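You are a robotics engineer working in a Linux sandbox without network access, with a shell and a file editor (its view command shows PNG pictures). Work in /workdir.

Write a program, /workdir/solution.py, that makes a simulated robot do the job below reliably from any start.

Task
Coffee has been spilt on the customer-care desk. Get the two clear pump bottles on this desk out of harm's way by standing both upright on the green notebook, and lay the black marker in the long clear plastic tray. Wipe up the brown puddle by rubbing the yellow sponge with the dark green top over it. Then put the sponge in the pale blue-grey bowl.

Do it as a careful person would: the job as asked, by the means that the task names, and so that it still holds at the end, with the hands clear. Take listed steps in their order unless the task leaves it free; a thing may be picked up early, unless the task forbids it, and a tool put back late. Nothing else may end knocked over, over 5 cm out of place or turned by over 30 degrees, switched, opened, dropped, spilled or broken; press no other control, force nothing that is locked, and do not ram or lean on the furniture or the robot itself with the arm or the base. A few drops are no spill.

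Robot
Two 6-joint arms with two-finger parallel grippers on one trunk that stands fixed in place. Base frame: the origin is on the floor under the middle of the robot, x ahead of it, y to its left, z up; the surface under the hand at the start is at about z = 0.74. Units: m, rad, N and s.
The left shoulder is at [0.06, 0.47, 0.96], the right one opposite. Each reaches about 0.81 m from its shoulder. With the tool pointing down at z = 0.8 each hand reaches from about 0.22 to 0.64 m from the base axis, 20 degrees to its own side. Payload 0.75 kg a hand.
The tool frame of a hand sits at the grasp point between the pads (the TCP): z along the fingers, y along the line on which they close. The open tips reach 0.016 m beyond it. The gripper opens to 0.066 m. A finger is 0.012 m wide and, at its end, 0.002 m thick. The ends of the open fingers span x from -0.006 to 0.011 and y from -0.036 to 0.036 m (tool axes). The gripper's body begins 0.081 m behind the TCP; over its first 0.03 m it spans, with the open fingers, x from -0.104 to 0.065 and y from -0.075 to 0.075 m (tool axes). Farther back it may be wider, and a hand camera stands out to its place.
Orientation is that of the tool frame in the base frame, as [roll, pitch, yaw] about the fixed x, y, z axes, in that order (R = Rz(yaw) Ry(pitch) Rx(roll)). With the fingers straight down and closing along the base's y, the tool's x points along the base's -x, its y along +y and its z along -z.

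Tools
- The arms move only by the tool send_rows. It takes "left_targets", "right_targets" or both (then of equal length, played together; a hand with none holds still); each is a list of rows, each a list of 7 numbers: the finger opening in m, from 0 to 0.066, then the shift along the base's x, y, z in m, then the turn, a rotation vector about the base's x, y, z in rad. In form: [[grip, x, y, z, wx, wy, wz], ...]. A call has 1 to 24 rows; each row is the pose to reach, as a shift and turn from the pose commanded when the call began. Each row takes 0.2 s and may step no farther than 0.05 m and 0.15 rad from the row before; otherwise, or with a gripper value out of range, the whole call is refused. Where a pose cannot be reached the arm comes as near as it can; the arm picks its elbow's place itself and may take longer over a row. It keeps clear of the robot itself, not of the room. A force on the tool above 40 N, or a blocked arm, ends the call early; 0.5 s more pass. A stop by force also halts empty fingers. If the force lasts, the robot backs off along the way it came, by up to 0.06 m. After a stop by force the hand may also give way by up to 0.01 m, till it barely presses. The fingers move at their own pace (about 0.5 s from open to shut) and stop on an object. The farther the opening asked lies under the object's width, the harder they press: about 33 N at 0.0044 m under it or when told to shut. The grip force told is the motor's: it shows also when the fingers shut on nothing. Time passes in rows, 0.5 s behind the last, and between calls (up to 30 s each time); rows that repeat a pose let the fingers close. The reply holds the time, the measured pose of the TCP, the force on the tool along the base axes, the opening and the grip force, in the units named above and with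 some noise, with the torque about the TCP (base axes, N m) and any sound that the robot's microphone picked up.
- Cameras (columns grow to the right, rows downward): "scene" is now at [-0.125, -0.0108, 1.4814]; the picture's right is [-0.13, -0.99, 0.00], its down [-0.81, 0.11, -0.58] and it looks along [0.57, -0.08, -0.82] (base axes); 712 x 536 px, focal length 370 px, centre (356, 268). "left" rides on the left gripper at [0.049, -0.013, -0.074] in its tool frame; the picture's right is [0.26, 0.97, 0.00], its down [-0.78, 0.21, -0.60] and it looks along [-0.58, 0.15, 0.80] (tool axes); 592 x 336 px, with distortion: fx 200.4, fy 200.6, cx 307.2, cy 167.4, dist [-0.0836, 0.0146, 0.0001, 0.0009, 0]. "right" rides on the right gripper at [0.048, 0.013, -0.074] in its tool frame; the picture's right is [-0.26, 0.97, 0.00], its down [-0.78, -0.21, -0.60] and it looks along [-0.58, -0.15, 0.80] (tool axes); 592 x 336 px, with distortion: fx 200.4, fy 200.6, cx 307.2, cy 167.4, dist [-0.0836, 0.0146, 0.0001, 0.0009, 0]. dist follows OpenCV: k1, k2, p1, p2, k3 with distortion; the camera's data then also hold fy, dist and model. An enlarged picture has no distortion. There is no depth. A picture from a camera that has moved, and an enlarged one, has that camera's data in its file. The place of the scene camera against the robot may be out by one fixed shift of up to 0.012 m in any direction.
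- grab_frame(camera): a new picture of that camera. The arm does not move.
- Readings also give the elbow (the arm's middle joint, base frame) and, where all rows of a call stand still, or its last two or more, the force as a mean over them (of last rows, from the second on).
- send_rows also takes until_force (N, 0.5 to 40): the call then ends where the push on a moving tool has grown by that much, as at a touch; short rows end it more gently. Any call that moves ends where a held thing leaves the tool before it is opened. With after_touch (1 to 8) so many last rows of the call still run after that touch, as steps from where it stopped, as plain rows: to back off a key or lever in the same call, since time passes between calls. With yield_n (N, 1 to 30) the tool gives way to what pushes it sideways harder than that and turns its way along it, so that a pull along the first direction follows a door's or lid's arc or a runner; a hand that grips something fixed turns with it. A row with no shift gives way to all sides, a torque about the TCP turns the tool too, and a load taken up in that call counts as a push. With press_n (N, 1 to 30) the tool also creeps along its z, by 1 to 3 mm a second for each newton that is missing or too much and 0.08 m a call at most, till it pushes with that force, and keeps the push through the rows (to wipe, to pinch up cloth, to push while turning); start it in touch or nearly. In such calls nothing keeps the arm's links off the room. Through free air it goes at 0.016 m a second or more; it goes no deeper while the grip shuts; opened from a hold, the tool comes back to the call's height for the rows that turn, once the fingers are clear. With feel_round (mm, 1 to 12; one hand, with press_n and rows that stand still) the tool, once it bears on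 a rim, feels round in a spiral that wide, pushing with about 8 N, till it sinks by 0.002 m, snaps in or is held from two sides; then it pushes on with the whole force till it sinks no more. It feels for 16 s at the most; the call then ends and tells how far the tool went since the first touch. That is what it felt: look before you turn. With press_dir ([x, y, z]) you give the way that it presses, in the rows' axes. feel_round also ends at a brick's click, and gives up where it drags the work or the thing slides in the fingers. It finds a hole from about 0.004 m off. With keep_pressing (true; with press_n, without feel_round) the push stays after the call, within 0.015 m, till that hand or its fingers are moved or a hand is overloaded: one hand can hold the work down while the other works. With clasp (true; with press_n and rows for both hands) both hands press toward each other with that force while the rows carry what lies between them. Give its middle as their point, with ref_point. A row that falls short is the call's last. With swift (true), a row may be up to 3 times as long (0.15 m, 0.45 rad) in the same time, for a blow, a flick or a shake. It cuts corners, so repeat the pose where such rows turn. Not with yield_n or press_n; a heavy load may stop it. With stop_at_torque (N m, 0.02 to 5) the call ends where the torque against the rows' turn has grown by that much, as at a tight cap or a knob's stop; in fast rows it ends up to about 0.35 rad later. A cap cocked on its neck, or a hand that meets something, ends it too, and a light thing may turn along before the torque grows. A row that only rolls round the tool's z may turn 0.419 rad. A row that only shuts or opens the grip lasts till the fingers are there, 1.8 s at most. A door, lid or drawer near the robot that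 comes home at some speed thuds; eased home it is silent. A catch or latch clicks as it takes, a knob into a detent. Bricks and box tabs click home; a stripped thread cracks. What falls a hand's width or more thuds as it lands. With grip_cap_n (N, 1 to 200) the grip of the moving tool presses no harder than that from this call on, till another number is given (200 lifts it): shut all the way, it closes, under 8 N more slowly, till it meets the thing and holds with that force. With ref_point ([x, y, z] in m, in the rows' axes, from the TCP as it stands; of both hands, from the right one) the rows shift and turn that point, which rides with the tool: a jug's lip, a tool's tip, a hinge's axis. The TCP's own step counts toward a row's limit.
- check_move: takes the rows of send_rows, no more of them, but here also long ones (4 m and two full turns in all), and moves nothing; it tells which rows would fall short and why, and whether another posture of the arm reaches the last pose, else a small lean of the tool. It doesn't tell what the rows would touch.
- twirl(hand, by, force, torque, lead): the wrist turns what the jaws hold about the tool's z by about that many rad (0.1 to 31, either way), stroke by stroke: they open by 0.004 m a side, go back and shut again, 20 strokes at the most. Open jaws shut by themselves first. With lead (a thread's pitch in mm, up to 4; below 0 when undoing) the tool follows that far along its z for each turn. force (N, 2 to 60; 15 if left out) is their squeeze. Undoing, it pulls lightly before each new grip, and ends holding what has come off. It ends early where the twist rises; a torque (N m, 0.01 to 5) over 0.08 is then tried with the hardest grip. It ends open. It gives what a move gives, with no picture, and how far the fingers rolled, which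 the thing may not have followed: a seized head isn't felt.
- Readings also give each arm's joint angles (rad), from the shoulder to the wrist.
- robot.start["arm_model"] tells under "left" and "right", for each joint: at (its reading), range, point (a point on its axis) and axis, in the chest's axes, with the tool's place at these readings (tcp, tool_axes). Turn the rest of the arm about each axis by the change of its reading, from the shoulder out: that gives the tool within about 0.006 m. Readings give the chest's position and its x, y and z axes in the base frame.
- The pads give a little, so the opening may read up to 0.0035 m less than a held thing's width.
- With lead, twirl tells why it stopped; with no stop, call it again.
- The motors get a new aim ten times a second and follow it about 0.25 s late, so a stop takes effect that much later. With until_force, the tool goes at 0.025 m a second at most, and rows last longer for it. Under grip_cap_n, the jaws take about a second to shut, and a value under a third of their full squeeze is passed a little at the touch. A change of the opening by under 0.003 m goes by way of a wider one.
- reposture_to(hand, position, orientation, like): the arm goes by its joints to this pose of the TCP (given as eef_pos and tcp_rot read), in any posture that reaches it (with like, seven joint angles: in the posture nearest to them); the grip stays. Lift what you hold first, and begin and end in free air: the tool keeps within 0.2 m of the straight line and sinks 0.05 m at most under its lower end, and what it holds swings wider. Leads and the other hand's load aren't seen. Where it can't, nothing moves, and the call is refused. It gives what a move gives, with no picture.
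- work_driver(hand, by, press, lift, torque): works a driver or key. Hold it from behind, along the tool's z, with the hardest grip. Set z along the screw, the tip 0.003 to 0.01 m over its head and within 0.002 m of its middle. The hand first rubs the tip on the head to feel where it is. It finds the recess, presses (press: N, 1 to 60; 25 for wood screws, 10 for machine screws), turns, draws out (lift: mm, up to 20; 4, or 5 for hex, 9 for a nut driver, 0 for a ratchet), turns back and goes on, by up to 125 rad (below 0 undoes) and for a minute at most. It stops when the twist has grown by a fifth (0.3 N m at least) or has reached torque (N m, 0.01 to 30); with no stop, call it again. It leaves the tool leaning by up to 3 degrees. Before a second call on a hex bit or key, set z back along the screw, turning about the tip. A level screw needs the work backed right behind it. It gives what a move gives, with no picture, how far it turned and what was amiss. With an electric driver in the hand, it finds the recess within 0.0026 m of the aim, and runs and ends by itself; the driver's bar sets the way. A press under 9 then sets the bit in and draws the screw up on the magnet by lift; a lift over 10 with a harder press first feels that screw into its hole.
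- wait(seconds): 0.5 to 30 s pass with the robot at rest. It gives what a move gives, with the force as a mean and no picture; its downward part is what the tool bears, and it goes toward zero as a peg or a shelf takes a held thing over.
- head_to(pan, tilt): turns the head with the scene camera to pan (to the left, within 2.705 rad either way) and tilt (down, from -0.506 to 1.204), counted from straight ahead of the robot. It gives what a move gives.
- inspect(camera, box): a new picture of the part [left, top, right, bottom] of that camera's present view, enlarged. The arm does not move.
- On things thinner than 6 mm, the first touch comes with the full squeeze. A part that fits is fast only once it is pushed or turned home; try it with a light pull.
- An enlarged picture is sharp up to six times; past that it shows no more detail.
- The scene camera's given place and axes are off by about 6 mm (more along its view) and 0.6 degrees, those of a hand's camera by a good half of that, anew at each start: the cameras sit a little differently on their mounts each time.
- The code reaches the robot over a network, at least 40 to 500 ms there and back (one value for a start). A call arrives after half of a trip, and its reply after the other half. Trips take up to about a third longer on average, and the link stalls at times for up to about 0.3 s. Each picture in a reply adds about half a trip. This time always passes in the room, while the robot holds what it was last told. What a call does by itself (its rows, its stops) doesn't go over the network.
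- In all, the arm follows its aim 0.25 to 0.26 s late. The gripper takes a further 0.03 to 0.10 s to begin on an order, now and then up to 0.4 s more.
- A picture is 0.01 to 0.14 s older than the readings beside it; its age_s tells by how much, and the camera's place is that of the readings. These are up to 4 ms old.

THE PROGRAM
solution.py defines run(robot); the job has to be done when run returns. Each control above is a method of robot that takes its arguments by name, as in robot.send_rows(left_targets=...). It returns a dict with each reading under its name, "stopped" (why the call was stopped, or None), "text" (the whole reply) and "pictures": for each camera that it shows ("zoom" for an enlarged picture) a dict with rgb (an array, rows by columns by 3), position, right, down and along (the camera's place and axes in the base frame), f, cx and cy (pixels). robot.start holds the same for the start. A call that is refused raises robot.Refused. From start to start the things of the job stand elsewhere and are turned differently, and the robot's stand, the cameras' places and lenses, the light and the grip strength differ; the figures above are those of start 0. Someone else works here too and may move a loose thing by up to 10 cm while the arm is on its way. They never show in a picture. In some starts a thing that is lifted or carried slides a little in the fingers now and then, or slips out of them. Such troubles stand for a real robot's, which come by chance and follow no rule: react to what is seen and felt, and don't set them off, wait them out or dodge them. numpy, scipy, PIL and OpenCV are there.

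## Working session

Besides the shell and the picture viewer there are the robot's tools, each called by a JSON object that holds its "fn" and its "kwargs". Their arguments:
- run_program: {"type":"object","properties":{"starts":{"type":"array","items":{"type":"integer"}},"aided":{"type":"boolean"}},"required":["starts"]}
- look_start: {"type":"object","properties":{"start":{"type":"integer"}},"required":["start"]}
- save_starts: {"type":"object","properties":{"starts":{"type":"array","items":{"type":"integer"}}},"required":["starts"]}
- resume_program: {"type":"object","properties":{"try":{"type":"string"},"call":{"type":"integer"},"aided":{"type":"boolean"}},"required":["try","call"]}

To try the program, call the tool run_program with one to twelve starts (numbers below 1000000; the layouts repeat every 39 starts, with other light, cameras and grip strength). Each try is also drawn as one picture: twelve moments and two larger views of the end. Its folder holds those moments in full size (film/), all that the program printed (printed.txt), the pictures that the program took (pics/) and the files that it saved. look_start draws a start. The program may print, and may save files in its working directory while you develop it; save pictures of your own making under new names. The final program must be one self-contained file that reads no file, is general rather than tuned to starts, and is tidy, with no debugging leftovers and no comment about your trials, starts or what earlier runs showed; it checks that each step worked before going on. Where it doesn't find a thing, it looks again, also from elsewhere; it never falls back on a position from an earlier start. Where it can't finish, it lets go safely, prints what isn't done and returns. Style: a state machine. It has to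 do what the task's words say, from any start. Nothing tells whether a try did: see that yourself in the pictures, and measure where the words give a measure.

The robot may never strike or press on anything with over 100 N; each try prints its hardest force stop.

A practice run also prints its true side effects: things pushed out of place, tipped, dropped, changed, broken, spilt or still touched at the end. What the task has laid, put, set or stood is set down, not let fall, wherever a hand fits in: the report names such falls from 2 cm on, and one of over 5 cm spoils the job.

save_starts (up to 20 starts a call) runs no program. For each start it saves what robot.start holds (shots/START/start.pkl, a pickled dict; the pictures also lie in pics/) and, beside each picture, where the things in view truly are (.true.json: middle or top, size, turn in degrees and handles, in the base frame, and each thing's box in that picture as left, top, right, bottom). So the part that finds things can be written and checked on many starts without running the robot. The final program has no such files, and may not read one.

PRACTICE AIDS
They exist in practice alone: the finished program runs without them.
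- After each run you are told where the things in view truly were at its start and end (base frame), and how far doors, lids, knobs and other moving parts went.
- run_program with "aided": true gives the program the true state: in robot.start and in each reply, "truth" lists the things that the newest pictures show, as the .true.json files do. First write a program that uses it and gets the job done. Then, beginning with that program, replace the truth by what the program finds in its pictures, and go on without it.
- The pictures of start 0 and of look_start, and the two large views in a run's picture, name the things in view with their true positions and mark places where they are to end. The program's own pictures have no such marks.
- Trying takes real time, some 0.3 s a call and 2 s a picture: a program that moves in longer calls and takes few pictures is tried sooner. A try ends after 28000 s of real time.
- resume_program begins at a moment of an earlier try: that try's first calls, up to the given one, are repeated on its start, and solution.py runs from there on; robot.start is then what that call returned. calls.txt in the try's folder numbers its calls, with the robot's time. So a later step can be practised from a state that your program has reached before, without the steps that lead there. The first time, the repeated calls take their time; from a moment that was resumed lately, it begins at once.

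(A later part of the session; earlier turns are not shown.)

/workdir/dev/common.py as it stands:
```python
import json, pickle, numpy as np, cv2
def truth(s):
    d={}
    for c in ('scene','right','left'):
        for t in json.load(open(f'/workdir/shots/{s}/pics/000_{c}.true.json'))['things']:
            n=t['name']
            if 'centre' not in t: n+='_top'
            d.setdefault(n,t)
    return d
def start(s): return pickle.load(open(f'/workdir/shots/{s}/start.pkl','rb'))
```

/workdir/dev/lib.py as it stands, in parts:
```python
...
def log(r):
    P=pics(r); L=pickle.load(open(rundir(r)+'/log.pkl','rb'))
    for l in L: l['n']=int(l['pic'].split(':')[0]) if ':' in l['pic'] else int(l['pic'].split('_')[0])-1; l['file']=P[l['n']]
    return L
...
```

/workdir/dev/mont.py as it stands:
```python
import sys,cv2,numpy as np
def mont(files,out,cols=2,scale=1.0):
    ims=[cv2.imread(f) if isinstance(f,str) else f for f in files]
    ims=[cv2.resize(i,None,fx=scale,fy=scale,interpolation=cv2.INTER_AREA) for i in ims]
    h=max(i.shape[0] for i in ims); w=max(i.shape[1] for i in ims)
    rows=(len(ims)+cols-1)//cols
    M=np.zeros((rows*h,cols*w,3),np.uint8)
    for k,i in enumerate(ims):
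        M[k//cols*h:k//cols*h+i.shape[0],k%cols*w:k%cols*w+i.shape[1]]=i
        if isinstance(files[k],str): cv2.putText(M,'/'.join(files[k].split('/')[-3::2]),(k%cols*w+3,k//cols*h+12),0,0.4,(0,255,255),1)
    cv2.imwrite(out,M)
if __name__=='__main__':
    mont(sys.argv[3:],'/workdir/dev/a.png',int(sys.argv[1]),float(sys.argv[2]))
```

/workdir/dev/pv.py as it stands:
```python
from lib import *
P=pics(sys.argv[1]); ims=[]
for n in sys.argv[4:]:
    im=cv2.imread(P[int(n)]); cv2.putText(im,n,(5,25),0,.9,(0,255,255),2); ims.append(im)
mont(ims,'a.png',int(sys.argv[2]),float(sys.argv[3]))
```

View /workdir/dev/a.png

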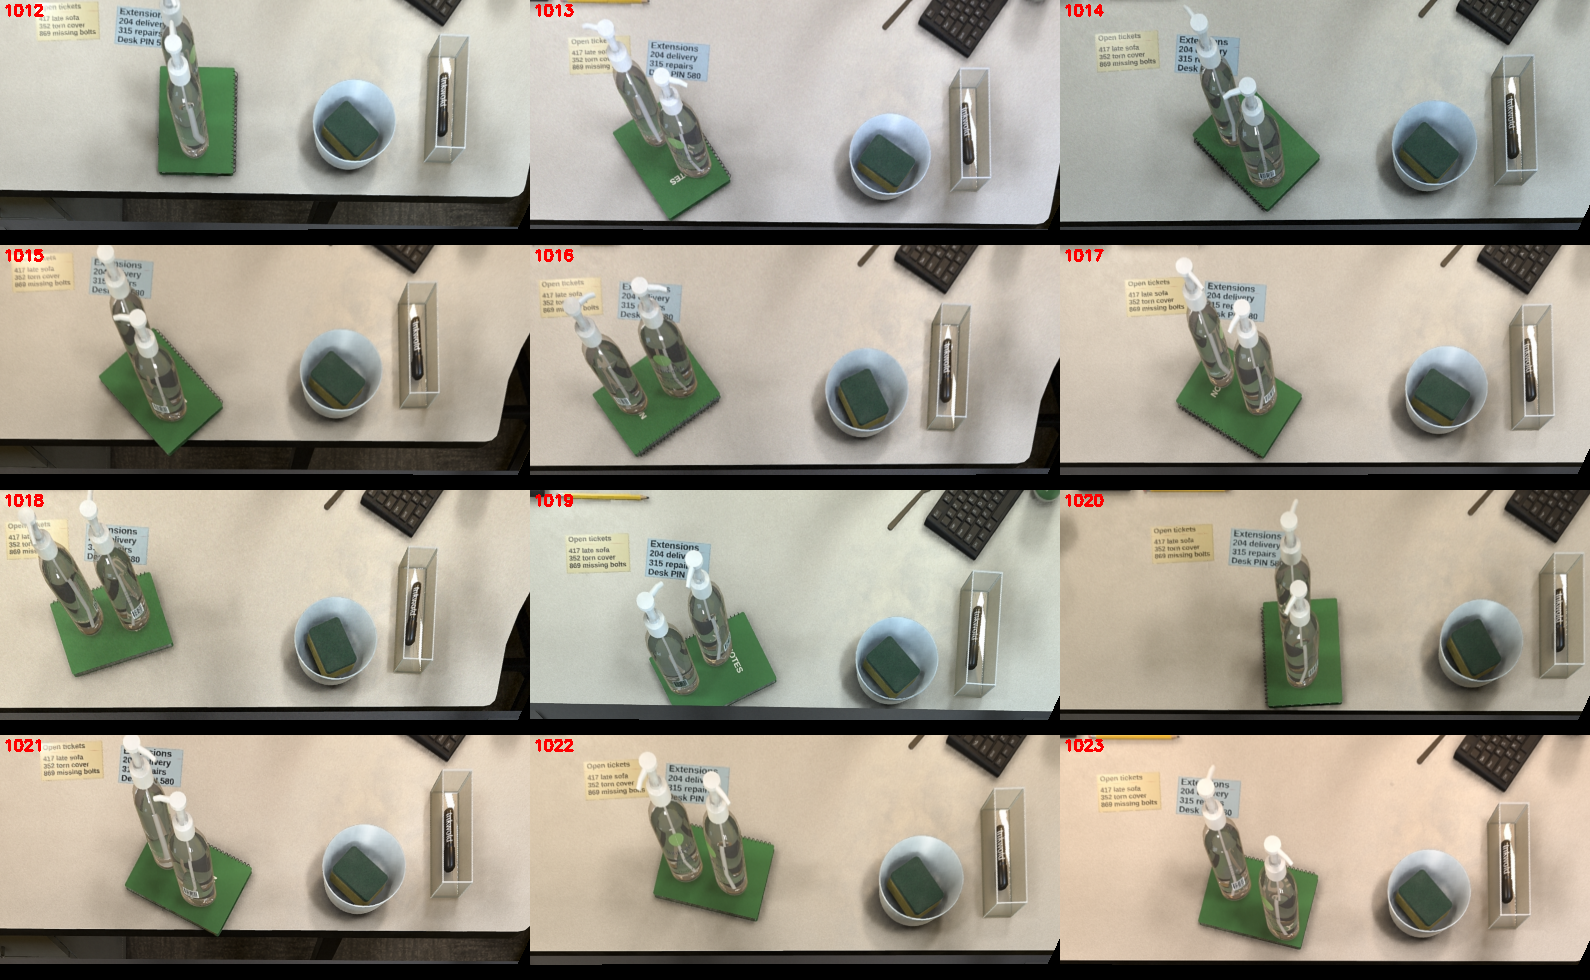

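```bash
cd /workdir/dev; awk '/STATE fetch_bottle/{n++} n==2' ../runs/040_start126/out.txt | head -75 | grep -v sag | cut -c1-125 | sed -n '1,26p;40,70p'; python - <<'EOF'
from lib import *
for l in log('040_start126'):
    if 50<l['n']<108 and 'T' in l:
        b=l['T']['back sanitizer bottle']; print(l['n'],b['centre'],b.get('yaw'),b.get('tilt'),end=' | ')
EOF
python pv.py 040_start126 3 0.8 57 61 69 89
```

```text
52 STATE fetch_bottle t=105 cpu 32
53   go r [ 0.5896 -0.1848  0.999 ] p30 s0 n3 err [1.6 1.9 3.7] F [6.4, 3.7, 0.2] gap 0.0657 0.0
54  moved bottle 0.0 0.68 0.61 [ 0.6654 -0.144   0.91  ] h-17 tilt0.0 [-7. -6.  5.]
55  moved bottle 0.0 0.68 0.57 [ 0.6654 -0.144   0.91  ] h-17 tilt0.0 [-7. -6.  5.]
56   go r [ 0.5984 -0.1801  0.934 ] p30 s0 n1 err [0.7 1.  2.9] F [5.0, 2.2, 0.3] gap 0.0657 0.2
57   go r [ 0.6116 -0.1729  0.914 ] p30 s0 n1 err [-0.9 -0.9 -0.3] F [-5.6, -3.4, -3.5] gap 0.0657 0.1
58  see 058:right bottle 0.80 [ 0.6784 -0.1475  0.9012] h24 tilt1.7 [  6. -10.  -4.]
59   go r [ 0.6554 -0.1595  0.9052] p30 s0 n1 err [-0.4 -0.1 -0.1] F [-8.2, -4.9, -1.7] gap 0.0657 0.0
60  see 060:right bottle 0.86 [ 0.6761 -0.1466  0.9016] h-1 tilt4.3 [ 4. -9. -3.]
61   go r [ 0.6752 -0.147   0.9056] p30 s0 n1 err [-0.5 -0.8 -0.2] F [-12.3, -4.3, -2.3] gap 0.0657 0.0
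62  see 062:right bottle 0.88 [ 0.6772 -0.1473  0.9023] h2 tilt3.4 [ 5. -9. -3.]
62  shift [ 0.0041  0.0075 -0.    ]
63  jaws 0.0 gap 0.0315 33.0
63 STATE carry_bottle t=132 cpu 35
64   go r [ 0.657  -0.1571  0.9144] p30 s0 n2 err [-0.9 -0.6 -6.1] F [5.4, 2.5, -4.5] gap 0.0315 33.1
65  see 065:right bottle 0.84 [ 0.6618 -0.1581  0.9069] h13 tilt3.9 [ 5. -5. -2.]
66   go r [ 0.6393 -0.1664  0.9144] p30 s0 n2 err [-0.7 -0.3 -5.9] F [8.1, 4.2, -4.8] gap 0.0315 33.3
67  see 067:right bottle 0.85 [ 0.6441 -0.1669  0.9072] h13 tilt3.6 [ 5. -5. -2.]
68   go r [ 0.6386 -0.1667  0.9344] p30 s0 n2 err [-0.8 -0.9 -5.6] F [-0.3, 1.2, -6.7] gap 0.0315 32.9
69  see 069:right bottle 0.83 [ 0.6433 -0.1677  0.9269] h9 tilt4.1 [ 5. -5. -2.]
70  moved bottle 0.0 0.68 0.56 [ 0.6669 -0.1453  0.91  ] h-17 tilt0.0 [ 29.  18. -19.]
71  moved notebook 0.0 0.66 [0.3569 0.0986 0.752 ] h76 tilt0.0 [ 6. -8.  6.]
72   go r [ 0.6074 -0.1453  0.9344] p30 s0 n2 err [-1.  -0.8 -4.7] F [-1.8, -1.5, -4.7] gap 0.0315 32.5
73  see 073:right bottle 0.84 [ 0.6112 -0.1462  0.9279] h18 tilt4.6 [ 4. -4. -2.]
74   go r [ 0.5769 -0.1231  0.9344] p30 s0 n2 err [ 0.9  0.9 -3.5] F [4.7, 3.6, -6.4] gap 0.0315 32.8
75  see 075:right bottle 0.79 [ 0.5825 -0.1224  0.9289] h20 tilt4.5 [ 4. -4. -2.]
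89  see 089:right bottle 0.80 [0.3681 0.0353 0.9298] h43 tilt4.3 [ 7. -4. -1.]
90   go r [0.3334 0.0551 0.9344] p30 s0 n2 err [-0.4 -0.6 -1.5] F [-1.3, -1.8, -7.9] gap 0.0315 32.7
91  see 091:right bottle 0.72 [0.3368 0.0565 0.9311] h51 tilt4.5 [ 7. -4. -2.]
92  moved notebook 0.0 0.40 [0.3569 0.0986 0.752 ] h76 tilt0.0 [ 6. -8.  6.]
92 STATE stand_bottle t=173 cpu 37
93   go r [0.333  0.0545 0.9244] p30 s0 n1 err [-0.8  0.4 -1.5] F [-0.8, 4.0, -4.5] gap 0.0315 32.7
94   go r [0.333  0.0545 0.9194] p30 s0 n1 err [0.8 1.1 1.5] F [3.5, 8.8, -3.2] gap 0.0315 33.2
95   go r [0.333  0.0545 0.9144] p30 s0 n1 err [2.4 0.7 5.1] F [-1.2, -2.4, -4.9] gap 0.0315 33.1
96   go r [0.3354 0.0552 0.9195] p29 s0 n1 err [ 0.5 -0.1  0.3] F [-1.0, -0.3, -3.0] gap 0.0315 32.6
96  lower True [0.3359 0.0551 0.9198]
97   go r [0.3359 0.0551 0.9198] p29 s0 n1 err [0.  0.  0.3] F [-1.8, 0.2, -3.9] gap 0.0315 33.4
98  jaws 0.066 gap 0.0661 0.1
99   go r [ 0.3046 -0.0069  0.9598] p29 s0 n1 err [0.5 2.1 5.6] F [1.3, 6.4, -0.5] gap 0.0661 0.0
99 STATE survey t=188 cpu 37
100   go r [ 0.33 -0.52  1.08] p90 s0 n3 err [0.8 0.6 2.9] F [-2.5, 1.3, -4.4] gap 0.0661 0.0
102  find bottle True 0.64 0.62 [0.3142 0.0531 0.91  ] h12 tilt0.0 [12. -7. -8.]
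102  find notebook True 0.54 [0.3569 0.0986 0.752 ] h76 tilt0.0 [ 6. -8.  6.]
102  find marker True 0.86 [ 0.4841 -0.2975  0.749 ] h-90 tilt0.0 [  4. -14.   0.]
102  find tray True 0.99 [ 0.4079 -0.3867  0.788 ] h-1 tilt0.0 [ 6. -7. 24.]
102  find sponge True 0.96 [ 0.3319 -0.0823  0.772 ] h11 tilt0.0 [ 7. -7. 16.]
102  find bowl True 0.69 [ 0.3446 -0.2147  0.796 ] h-23 tilt0.0 [ 5. -5. 28.]
102 STATE decide t=194 cpu 41
102 STATE fetch_marker t=194 cpu 41
51 [0.672, -0.138, 0.831] 155.0 0 | 52 [0.672, -0.138, 0.831] 155.0 0 | 51 [0.672, -0.138, 0.831] 155.0 0 | 52 [0.672, -0.138, 0.831] 155.0 0 | 51 [0.672, -0.138, 0.831] 155.0 0 | 52 [0.672, -0.138, 0.831] 155.0 0 | 51 [0.672, -0.138, 0.831] 155.0 0 | 52 [0.672, -0.138, 0.831] 155.0 0 | 51 [0.672, -0.138, 0.831] 155.0 0 | 52 [0.672, -0.138, 0.831] 155.0 0 | 51 [0.672, -0.138, 0.831] 155.0 0 | 52 [0.672, -0.138, 0.831] 155.0 0 | 51 [0.672, -0.138, 0.831] 155.0 0 | 52 [0.672, -0.138, 0.831] 155.0 0 | 51 [0.672, -0.138, 0.831] 155.0 0 | 52 [0.672, -0.138, 0.831] 155.0 0 | 51 [0.672, -0.138, 0.831] 155.0 0 | 52 [0.672, -0.138, 0.831] 155.0 0 | 51 [0.672, -0.138, 0.831] 155.0 0 | 52 [0.672, -0.138, 0.831] 155.0 0 | 54 [0.672, -0.138, 0.831] 155.0 0 | 55 [0.672, -0.138, 0.831] 155.0 0 | 58 [0.672, -0.138, 0.831] 155.0 0 | 60 [0.672, -0.138, 0.831] 155.0 0 | 62 [0.672, -0.138, 0.831] 155.0 0 | 65 [0.646, -0.146, 0.835] 165.0 6 | 67 [0.628, -0.155, 0.835] 166.0 6 | 69 [0.628, -0.155, 0.855] 165.0 6 | 70 [0.628, -0.156, 0.855] 165.0 6 | 71 [0.628, -0.155, 0.856] 165.0 6 | 73 [0.596, -0.136, 0.856] 168.0 6 | 75 [0.567, -0.111, 0.857] 172.0 6 | 77 [0.534, -0.091, 0.86] 175.0 6 | 79 [0.504, -0.069, 0.859] 178.0 6 | 81 [0.471, -0.046, 0.859] -178.0 6 | 83 [0.442, -0.023, 0.861] -174.0 6 | 85 [0.411, -0.002, 0.861] -171.0 6 | 87 [0.379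, 0.019, 0.86] -167.0 6 | 89 [0.349, 0.041, 0.858] -164.0 6 | 91 [0.318, 0.061, 0.859] -160.0 6 | 92 [0.318, 0.061, 0.859] -160.0 6 | 101 [0.302, 0.06, 0.844] -133.0 0 | 102 [0.302, 0.06, 0.844] -133.0 0 | 101 [0.302, 0.06, 0.844] -133.0 0 | 102 [0.302, 0.06, 0.844] -133.0 0 | 101 [0.302, 0.06, 0.844] -133.0 0 | 102 [0.302, 0.06, 0.844] -133.0 0 | 101 [0.302, 0.06, 0.844] -133.0 0 | 102 [0.302, 0.06, 0.844] -133.0 0 | 101 [0.302, 0.06, 0.844] -133.0 0 | 102 [0.302, 0.06, 0.844] -133.0 0 | 101 [0.302, 0.06, 0.844] -133.0 0 | 102 [0.302, 0.06, 0.844] -133.0 0 | 101 [0.302, 0.06, 0.844] -133.0 0 | 102 [0.302, 0.06, 0.844] -133.0 0 | 101 [0.302, 0.06, 0.844] -133.0 0 | 102 [0.302, 0.06, 0.844] -133.0 0 | 101 [0.302, 0.06, 0.844] -133.0 0 | 102 [0.302, 0.06, 0.844] -133.0 0 | 101 [0.302, 0.06, 0.844] -133.0 0 | 102 [0.302, 0.06, 0.844] -133.0 0 | 105 [0.302, 0.06, 0.844] -133.0 0 | 106 [0.302, 0.06, 0.844] -133.0 0 | 107 [0.302, 0.06, 0.844] -133.0 0 | Traceback (most recent call last):
  File "/workdir/dev/pv.py", line 4, in <module>
    im=cv2.imread(P[int(n)]); cv2.putText(im,n,(5,25),0,.9,(0,255,255),2); ims.append(im)
                  ~^^^^^^^^
KeyError: 57
```

```bash
cd /workdir; wc -l solution.py; cat dev/final.sh; cat dev/src/*.py | diff - solution.py && echo same; ls; ls runs 2>/dev/null | tail -5
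```

```text
1333 solution.py
cd /workdir/dev; cat src/*.py > ../solution.py; python -m py_compile ../solution.py; rm -rf ../__pycache__
same
dev
pics
runs
shots
solution.py
start0
046_start1019
046_start1020
046_start1021
046_start1022
046_start1023
```

```bash
cd /workdir; sed -n 1,520p solution.py
```

```text
"""Clear the customer-care desk and wipe up the coffee.

A state machine stands both pump bottles on the notebook, lays the marker in
the tray, wipes the puddle with the sponge and puts the sponge in the bowl.
The head camera finds the things and checks every step; the hand cameras guide
the last centimetres, since the arms' readings are only roughly true.
"""
from collections import Counter, namedtuple
from contextlib import suppress

import cv2
import numpy as np
from scipy.ndimage import map_coordinates
from scipy.spatial import KDTree
from scipy.spatial.transform import Rotation

DESK = 0.74
UP = np.array([0.0, 0.0, 1.0])
OPEN = 0.066
FIRM, GENTLE = 200, 7.4           # caps on the grip's force
TIP = 0.016                       # the fingertips reach this far beyond the TCP
DOWN = np.pi / 2                  # pitch of a tool that points straight down


class Setback(Exception):
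    """A step did not work out; the state machine decides how to go on."""


class Halt(Setback):
    """A move was cut short, but may go on: the load stirred, or an outstretched arm's friction passed for a push."""


def turn(vector):
    return cv2.Rodrigues(np.asarray(vector, float))[0]


def turn_vector(matrix):
    return Rotation.from_matrix(matrix).as_rotvec()


def unit(vectors):
    return vectors / np.linalg.norm(vectors, axis=-1, keepdims=True)


def level(angle):
    return np.array([np.cos(angle), np.sin(angle), 0.0])


def bearing(vector):
    return np.arctan2(vector[1], vector[0])


def wrap(angle, period=2 * np.pi):
    return (angle + period / 2) % period - period / 2


def at(place, z):
    return np.array([place[0], place[1], z])


def apart(a, b):
    return np.hypot(a[0] - b[0], a[1] - b[1])


# ---------------------------------------------------------------- the arms

# pitch: how far the fingers point down; swing: how far their heading is turned from
# the line that leads out from the shoulder; roll: how far they lean to the side.
Pose = namedtuple("Pose", "place pitch swing roll", defaults=[0.0, 0.0])


def shifted(pose, shift):
    return pose._replace(place=pose.place + shift)


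def lined(poses, step):
    """The straight ways through these poses in short steps, without the first pose."""
    path = []
    for a, b in zip(poses, poses[1:]):
        count = int(max(np.linalg.norm(b.place - a.place), abs(b.pitch - a.pitch) / 4,
                        abs(b.swing - a.swing) / 5, abs(b.roll - a.roll) / 4) / step) + 1
        path += [Pose(*(u + (v - u) * k / count for u, v in zip(a, b))) for k in range(1, count + 1)]
    return path


class Arm:
    """One arm and its gripper.

    The joints stick, so each is aimed beyond its goal by a lead that depends
    on its load and direction and is learnt from every free move.
    """

    UPPER, CRANK, FORE, HAND = 0.30585, 0.196, 0.3, 0.1998
    BENT = 0.3                    # a straighter wrist has to twist far for a small turn of the tool
    TOOL = np.array([[0.0, 0.0, 1.0], [0.0, 1.0, 0.0], [-1.0, 0.0, 0.0]])
    LEAD = np.array([[-2.3, -11, 0, 0, -5.5, -3], [2.3, 1, 1, 0, 0.5, 3]]) * 1e-3
    LEAD_PER_NM = np.array([[0, -3.5, -3, 0, 0, 0], [0, -0.7, 0, 0, 0, 0]]) * 1e-3

    def __init__(self, robot, side):
        self.robot, self.side = robot, side
        outward = 1 if side == "left" else -1
        self.shoulder = np.array([0.06, 0.47 * outward, 0.96])
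        self.rest = Pose(np.array([0.33, 0.52 * outward, 1.08]), DOWN)
        self.limits = np.delete(robot.start["arm_model"][side]["range"], 2, axis=0).T
        self.learnt = np.zeros((2, 6))
        self.grip, self.cap, self.load = OPEN, FIRM, 0.0
        self.setbacks = []
        self.read(robot.start)
        self.infer_aim()

    def read(self, reply):
        def value(name):
            return np.array(reply[f"{self.side}_{name}"])
        self.place, self.posture = value("eef_pos"), value("joint angles")
        self.axes = Rotation.from_euler("xyz", value("tcp_rot")).as_matrix()
        self.gap, self.squeeze = float(value("finger_gap")), float(value("gripper_force"))
        self.gripping = self.gap > 0.006 and self.squeeze > 0.6
        ahead, roll = unit(np.cross(self.axes[:, 1], UP)), np.arcsin(self.axes[2, 1])
        pitch = np.arctan2(-self.axes[:, 0] @ ahead, self.axes[:, 2] @ ahead)
        pose = self.facing(self.place, pitch, bearing(ahead), roll if abs(roll) > 0.1 else 0.0)
        straight = pose.pitch < 1.0 and abs(pose.swing) < 0.1
        self.pose = pose._replace(swing=0.0) if straight else pose

    def facing(self, place, pitch, heading, roll=0.0):
        return Pose(place, pitch, wrap(heading - bearing(place - self.shoulder)), roll)

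    def heading(self, pose):
        return bearing(pose.place - self.shoulder) + pose.swing

    def tool(self, pose):
        return turn(UP * self.heading(pose)) @ turn([pose.roll, 0, 0]) @ turn([0, pose.pitch, 0]) @ self.TOOL

    def wrist(self, pose):
        """The wrist's place from the shoulder."""
        return pose.place - self.HAND * self.tool(pose)[:, 2] - self.shoulder

    def stretch(self, pose):
        return np.linalg.norm(self.wrist(pose))

    def forward(self, q):
        """Place and axes of the tool at these joint angles."""
        waist = turn(UP * q[0])
        fore = waist @ turn([0, q[1] + q[2] - np.pi / 2, 0])
        axes = fore @ turn([q[3], 0, 0]) @ turn([0, q[4], 0]) @ turn([q[5], 0, 0]) @ self.TOOL
        upper = waist @ [np.sin(q[1] + self.CRANK), 0, np.cos(q[1] + self.CRANK)]
        place = self.shoulder + self.UPPER * upper + self.FORE * fore[:, 0] + self.HAND * axes[:, 2]
        return place, axes

    def inverse(self, pose):
        wrist, a, b = self.wrist(pose), self.UPPER, self.FORE
        span = np.clip(np.linalg.norm(wrist), 0.1, 0.6)
        lean = (np.arctan2(np.hypot(*wrist[:2]), wrist[2])
                - np.arccos((a * a + span * span - b * b) / (2 * a * span)))
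        bend = np.pi - np.arccos((a * a + b * b - span * span) / (2 * a * b))
        fore = turn(UP * bearing(wrist)) @ turn([0, lean + bend - np.pi / 2, 0])
        rest = fore.T @ self.tool(pose) @ self.TOOL.T
        twist = wrap(np.arctan2(rest[1, 0], -rest[2, 0]), np.pi)
        rest = turn([-twist, 0, 0]) @ rest
        return np.array([bearing(wrist), lean - self.CRANK, bend + self.CRANK, twist,
                         np.arctan2(-rest[2, 0], rest[0, 0]), np.arctan2(-rest[1, 2], rest[1, 1])])

    def leads(self, q):
        """How far beyond its goal each joint is aimed, going down (row 0) and up (row 1)."""
        upper, fore = np.sin(q[1] + self.CRANK), np.sin(q[1] + q[2])
        hand = fore * np.cos(q[4]) + np.cos(q[1] + q[2]) * np.sin(q[4]) * np.cos(q[3])
        torque = np.zeros(6)
        torque[4] = (0.9 + self.load * self.HAND) * hand
        torque[2] = (4.5 + self.load * self.FORE) * fore + torque[4]
        torque[1] = (7.9 + self.load * self.UPPER) * upper + torque[2]
        return self.LEAD + self.LEAD_PER_NM * torque + self.learnt

    def infer_aim(self):
        """Reckon the aim from where the arm rests, as a stop leaves it unknown."""
        q = self.inverse(self.pose)
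        place, axes = self.forward(q + self.leads(q).mean(0))
        self.aim, self.adrift = (place, axes @ self.tool(self.pose).T @ self.axes), True

    def anchor(self):
        """Command the reckoned aim outright, so that it is known, unless the wrist is too straight for that."""
        self.infer_aim()
        if abs(self.posture[5]) > self.BENT:
            angles = Rotation.from_matrix(self.aim[1]).as_euler("xyz")
            with suppress(self.robot.Refused):
                self.read(self.robot.reposture_to(hand=self.side, position=self.aim[0].tolist(),
                                                  orientation=angles.tolist(), like=self.posture.tolist()))
                self.adrift = False

    def play(self, aims, **options):
        """Send tool poses as rows, split so as to keep within a row's limits."""
        while aims:
            (place, axes), rows = self.aim, []
            while aims and len(rows) < 24:
                shift, twist = aims[0][0] - place, turn_vector(aims[0][1] @ axes.T)
                parts = int(max(np.linalg.norm(shift) / 0.049, np.linalg.norm(twist) / 0.145)) + 1
                place, axes = aims.pop(0) if parts == 1 else (place + shift / parts, turn(twist / parts) @ axes)
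                rows.append(np.r_[self.grip, place - self.aim[0], turn_vector(axes @ self.aim[1].T)].tolist())
            reply = self.robot.send_rows(**{f"{self.side}_targets": rows}, **options)
            self.read(reply)
            self.aim, why = (place, axes), reply["stopped"]
            if why or "out of reach" in reply["text"]:
                self.infer_aim()
            if why:
                raise (Halt if "left the tool" in why or self.stretch(self.pose) > 0.55 else Setback)(why)

    def follow(self, path, learn):
        """Run through joint angles, then slacken so that the arm stays where it is."""
        start = reached = self.inverse(self.pose)
        way, aims = np.zeros(6), []
        for q in path:
            step = np.where(abs(q - reached) > 0.0015, q - reached, 0.0)
            way = np.where(step != 0, np.sign(step), way)
            low, high = self.leads(q)
            lead = (low + high) / 2 + way * (high - low) / 2
            if not aims:
                aims.append(reached + lead)
            reached = reached + step
            aims.append(reached + lead)
        aims += [aims[-1]] * 2 + [reached + self.leads(reached).mean(0)]
        self.play([self.forward(q) for q in aims])
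        if learn and self.adrift:
            self.anchor()
        elif learn:
            end = self.inverse(self.pose)
            miss = np.clip(reached - end, -0.012, 0.012) * np.where(abs(end - start) < 0.0015, 1.0, 0.4)
            for j in (0, 1, 2, 4):
                self.learnt[int(way[j] > 0), j] += miss[j] * abs(way[j])
            self.learnt = np.clip(self.learnt, -0.025, 0.025)

    def go(self, *poses, step=0.025, learn=True):
        """Move through poses. After a halt, go on if the fingers hold what they held before."""
        if max(self.stretch(pose) for pose in poses) > 0.597:
            raise Setback(f"the {self.side} arm cannot reach there")
        path, gap, gripping = lined([self.pose, *poses], step), self.gap, self.gripping
        for _ in range(len(path) + 8):
            with suppress(Halt):
                return self.follow([self.inverse(pose) for pose in path], learn)
            self.jaws(self.grip, self.cap)
            if gripping and (not self.gripping or self.gap < gap - 0.005):
                raise Halt("the load has slipped")
            path = path[np.argmin([np.linalg.norm(pose.place - self.place) for pose in path]):]
        raise Setback(f"the {self.side} arm keeps being halted")

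    def settle(self, pose, within=0.002):
        """Go to a pose and correct until the reading is near enough."""
        for _ in range(4):
            self.go(pose, step=0.01)
            if np.linalg.norm(self.place - pose.place) < within:
                break

    def lower(self, pose, lowest, give=0.004):
        """Sink from a pose until something holds the tool up; tell whether it does."""
        height, held = pose.place[2], False
        while height > lowest and not held:
            height, before = max(height - 0.005, lowest), self.place[2]
            self.go(pose._replace(place=at(pose.place, height)), step=0.005, learn=False)
            held = self.place[2] - height > give and before - self.place[2] < 0.003
        self.go(self.pose, learn=False)
        return held

    def jaws(self, opening, cap=FIRM):
        """Set the fingers and their greatest force; if their hold comes loose meanwhile, set them again."""
        self.grip, self.cap = opening, cap
        for _ in range(10):
            with suppress(Halt):
                return self.play([self.aim] * 2, grip_cap_n=cap)
        raise Setback("the fingers get no hold")


# ---------------------------------------------------------------- pictures

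class View:
    """A picture with its camera."""

    def __init__(self, picture, shift=0.0):
        self.rgb = cv2.GaussianBlur(np.asarray(picture["rgb"], np.float32), (0, 0), 0.6)
        self.eye = np.array(picture["position"]) + shift
        self.axes = np.array([picture["right"], picture["down"], picture["along"]]).T
        self.focal = np.array([picture["f"], picture.get("fy", picture["f"])])
        self.centre = np.array([picture["cx"], picture["cy"]]) - 0.5
        self.bend = picture.get("dist")
        self.bright = np.percentile(self.rgb[..., 1], 85)
        self.pale = self.rgb.min(2) > 0.5 * self.bright

    def pixels(self, points):
        """Columns and rows at which these points show."""
        local = self.axes.T @ np.reshape(points, (-1, 3)).T - (self.eye @ self.axes)[:, None]
        flat = local[:2] / np.maximum(local[2], 1e-3)
        if self.bend is not None:
            square = np.minimum((flat * flat).sum(0), 5.0)
            flat *= 1 + self.bend[0] * square + self.bend[1] * square * square
        return (flat * self.focal[:, None] + self.centre[:, None]).reshape(2, *np.shape(points)[:-1])

    def sample(self, image, points):
        """The image's values where these points show; NaN outside it."""
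        return map_coordinates(image, self.pixels(points)[::-1], order=1, cval=np.nan)

    def grain(self, place):
        """The size of a pixel at this place."""
        return np.linalg.norm(place - self.eye) / self.focal[0]

    def ratio(self, a, b):
        """How much stronger one colour channel is than another, compared with the pale desk."""
        ratio = np.log((self.rgb[..., a] + 15) / (self.rgb[..., b] + 15))
        return ratio - (np.median(ratio[self.pale]) if self.pale.any() else 0)


def ramp(value, low, high):
    return np.clip((value - low) / (high - low), 0, 1)


def green(view):
    return ramp(view.ratio(1, 0), 0.03, 0.16) * ramp(view.ratio(1, 0) + view.ratio(1, 2), 0.08, 0.26)


def yellow(view):
    return ramp(view.ratio(1, 2), 0.25, 0.5) * ramp(view.ratio(0, 1), -0.1, 0.0)


def brown(view):
    return ramp(view.ratio(0, 1), 0.08, 0.28) * ramp(view.ratio(1, 2), 0.0, 0.2)


def black(view):
    """Black things, with their lettering and glints filled in."""
    shade = view.rgb.max(2) / view.bright - 2 * np.clip(view.ratio(2, 0), 0, 0.1)
    mask = ramp(shade, 0.58, 0.3) * ramp(abs(view.ratio(0, 1)), 0.35, 0.2)
    return cv2.morphologyEx(mask, cv2.MORPH_CLOSE, cv2.getStructuringElement(cv2.MORPH_ELLIPSE, (11, 11)))


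def dark(view):
    return -np.log(view.rgb.max(2) + 30)


def pale_blue(view):
    return ramp(view.ratio(2, 0), 0.0, 0.2) * ramp(view.rgb.min(2) / view.bright, 0.25, 0.45)


def white(view):
    return (np.minimum(view.ratio(2, 0), 0.2) * 4
            + np.log((view.rgb.min(2) + 30) / (view.bright + 30)) * 3 + 1)


def light(view):
    return np.log(view.rgb[..., 2] + 30) * 10


def plain(view, image, points, steps):
    """How far the image falls off across each point by its step."""
    return np.nan_to_num(view.sample(image, points - steps) - view.sample(image, points + steps))


def shaded(view, image, points, steps):
    """The same for a thing that may be in shadow: any edge counts that runs along its outline."""
    fall = plain(view, image, points, steps)
    along = plain(view, image, points, np.cross(steps, unit(points - view.eye)))
    return np.maximum(fall, -0.3 * fall) - abs(along)


def wire(view, image, points, steps):
    """The same for a thin line, from which the image falls off to both sides."""
    beside = np.maximum(view.sample(image, points - steps), view.sample(image, points + steps))
    return np.nan_to_num(view.sample(image, points) - beside)


# ---------------------------------------------------------------- the things

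def drum(radius, low, high):
    ring = np.array([level(a) for a in np.linspace(0, 2 * np.pi, 32, endpoint=False)]) * radius
    return np.vstack([ring + UP * low, ring + UP * high])


def rod(radius, start, end):
    return drum(radius, start, end)[:, ::-1]


def slab(length, width, low, high, corner=0.0):
    return np.vstack([drum(corner, low, high)[::2] + [x * (length / 2 - corner), y * (width / 2 - corner), 0]
                      for x in (-1, 1) for y in (-1, 1)])


# parts: convex pieces about an origin that lies `height` over the desk, x along
# the thing; tint: what sets it off; period: the turn after which it looks the
# same; stride: the step of a search; least: the lowest score of a true match;
# edge: how its outline shows.
Thing = namedtuple("Thing", "name parts height tint period stride least edge", defaults=[plain])
PUMP = Thing("bottle", [drum(0.016, -0.01, 0.01), drum(0.0058, 0.0, 0.035), drum(0.0073, 0.0305, 0.046),
                        drum(0.012, 0.0435, 0.0485)], 0.17, white, 0, 0.003, 0.48, shaded)
NOTEBOOK = Thing("notebook", [slab(0.21, 0.149, -0.011, 0)], 0.012, green, np.pi, 0.012, 0.22)
SPONGE = Thing("sponge", [slab(0.094, 0.0645, -0.006, 0, 0.009)], 0.032, green, np.pi, 0.008, 0.42)
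MARKER = Thing("marker", [rod(0.0087, -0.059, 0.03), rod(0.0102, 0.018, 0.059)], 0.009, black,
               2 * np.pi, 0.005, 0.45)
TRAY = Thing("tray", [slab(0.213, 0.056, 0, 0)], 0.048, light, np.pi, 0.005, 0.6, wire)
BOWL = Thing("bowl", [drum(0.079, 0, 0)], 0.056, pale_blue, 0, 0.01, 0.25)
THINGS = PUMP, NOTEBOOK, MARKER, TRAY, SPONGE, BOWL
FINGER = np.vstack([slab(0.0096, 0.0017, TIP, TIP) + [0.003, 0.034, 0],
                    slab(0.0218, 0.0144, -0.015, -0.015) + [0.0036, 0.0404, 0]])
OPEN_FINGERS = Thing("fingers", [FINGER, FINGER * [1, -1, 1]], 0, dark, 0, 0.005, 0.4)


class Sighting(namedtuple("Sighting", "place axes score")):
    @property
    def heading(self):
        return bearing(self.axes[:, 0])


def outline(parts, eye, count):
    """Points on the outline of convex parts seen from the eye, and the ways out of it."""
    ahead = unit(np.vstack(parts).mean(0) - eye)
    side = unit(np.cross(ahead, [0.6, 0.5, 0.62]))

    def flat(points):
        rays = points - eye
        return np.float32(rays @ np.c_[side, np.cross(ahead, side)] / (rays @ ahead)[:, None] * 1000)

    hulls = [part[cv2.convexHull(flat(part), returnPoints=False)[:, 0]] for part in parts]
    spacing = cv2.arcLength(cv2.convexHull(flat(np.vstack(hulls))), True) / count
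    points, outward = [], []
    for hull in hulls:
        ring = np.vstack([hull, hull[:1]])
        run = np.r_[0, np.cumsum(np.linalg.norm(np.diff(flat(ring), axis=0), axis=1))]
        marks = np.arange(spacing / 2, run[-1], spacing)
        edge = np.searchsorted(run, marks) - 1
        along = np.diff(ring, axis=0)[edge]
        spots = ring[edge] + along * ((marks - run[edge]) / np.diff(run)[edge])[:, None]
        others = [flat(other) for other in hulls if other is not hull]
        free = [all(cv2.pointPolygonTest(other, spot.tolist(), False) < 0 for other in others)
                for spot in flat(spots)]
        points.append(spots[free])
        outward.append(unit(np.cross(along, spots - eye))[free])
    return np.vstack(points), np.vstack(outward)


def scan(view, image, thing, centre, reach):
    """The likeliest poses of a thing on a grid about the centre."""
    stride = thing.stride
    grid = np.meshgrid(*[np.arange(-(r // stride), r // stride + 1) * stride for r in reach])
    places = centre + np.stack(grid, -1).reshape(-1, 3)
    crest = cv2.dilate(image, np.ones((2 * int(0.6 * stride / view.grain(centre) + 0.5) + 1,) * 2))
    if thing.tint in (white, black) and reach[0] > 0.1:
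        places = places[view.sample(crest, places) > 0.3]
    if thing.period:
        eye = UP * 10
        turns = np.arange(0, thing.period, 1.3 * stride / abs(np.vstack(thing.parts)).max())
        headings = np.tile(turns[:, None], len(places))
    else:
        eye = np.array([-apart(view.eye, centre), 0, view.eye[2] - centre[2]])
        headings = bearing((places - view.eye).T)[None]
    points, outward = outline(thing.parts, eye, 28 if thing.period else 48)
    scores = []
    for row in headings:
        axes = Rotation.from_rotvec(np.outer(row[:1] if thing.period else row, -UP)).as_matrix()
        fall = thing.edge(view, crest if thing.edge is wire else image, places[:, None] + points @ axes,
                          outward @ axes * stride * (2 if thing.edge is wire else 0.9))
        scores.append(np.tanh(2 * fall).mean(1))
    scores, guesses = np.array(scores), []
    while len(guesses) < 8 and scores.size and scores.max() > 0.1:
        row, best = np.unravel_index(scores.argmax(), scores.shape)
        guesses.append(Sighting(places[best], turn(UP * headings[row, best]), scores[row, best]))
        alike = abs(wrap(headings - headings[row, best])) < 0.5
        scores[alike & (np.linalg.norm(places - places[best], axis=1) < 6 * stride)] = 0
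    return guesses


def refine(view, image, thing, guess, give):
    """Pull an outline onto the picture's edges; give: how freely it shifts and turns."""
    place, axes = guess.place, guess.axes
    grain, moved = view.grain(place), np.zeros(6)
    margin = max(1.5 * grain, 0.003) if thing.edge is wire else max(1.2 * grain, 0.001)
    for share in (1.5, 1.2, 0.8, 0.5, 0.3, 0.3):
        span = max(share * thing.stride, 2 * grain)
        points, outward = (a @ axes.T for a in outline(thing.parts, (view.eye - place) @ axes, 120))
        offsets = np.linspace(-span, span, 25)
        fall = thing.edge(view, image, place + points[:, None] + outward[:, None] * offsets[:, None],
                          outward[:, None] * margin)
        fall = fall * (1 - 0.4 * (offsets / span) ** 2)
        edges, clear = offsets[fall.argmax(1)], ramp(fall.max(1), 0.05, 0.5)
        slopes = np.c_[outward, np.cross(points, outward)] * give
        change = np.zeros(6)
        for _ in range(5):
            weight = clear / (1 + ((edges - slopes @ change) / (0.3 * span)) ** 2) / span ** 2
            change = np.linalg.solve(slopes.T * weight @ slopes + np.eye(6),
                                     slopes.T * weight @ edges - moved)
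        moved += change
        place, axes = place + (change * give)[:3], turn((change * give)[3:]) @ axes
    return Sighting(place, axes, np.tanh(2 * fall[:, abs(offsets) <= margin].max(1)).mean())


def vetted(view, image, thing, fit):
    """A match, scored down as far as its outline is not filled out or stands out from nothing."""
    if thing.edge is wire:
        return fit
    points, outward = (a @ fit.axes.T for a in outline(thing.parts, (view.eye - fit.place) @ fit.axes, 120))
    inner, outer = (view.sample(image, fit.place + points + outward * thing.stride * k) for k in (-1.2, 1.5))
    filled = (inner > np.fmax(outer + 0.1, 0.25)).sum() / max(np.isfinite(inner).sum(), 1)
    return fit._replace(score=fit.score * filled)


FLAT = np.array([0.05, 0.05, 0, 0, 0, 0.5])
LOOSE = np.array([0.05, 0.05, 0.01, 0.04, 0.04, 0.5])
TUMBLING = np.array([0.05, 0.05, 0.05, 0.5, 0.5, 0.5])


def distinct(fits):
    """One match for each place, the best first."""
    found = []
    for fit in sorted(fits, key=lambda fit: -fit.score):
        if all(apart(fit.place, other.place) > 0.045 for other in found):
            found.append(fit)
    return found


def search(view, thing, centre, reach):
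    """All separate matches of a thing on the desk, within reach of the centre."""
    image = thing.tint(view)
    guesses = scan(view, image, thing, at(centre, DESK + thing.height), (reach, reach, 0))
    return distinct(vetted(view, image, thing, refine(view, image, thing, guess, FLAT)) for guess in guesses)


def resight(view, thing, before, reach, others):
    """Where a thing is now: where it was, unless it shows clearly better within reach."""
```

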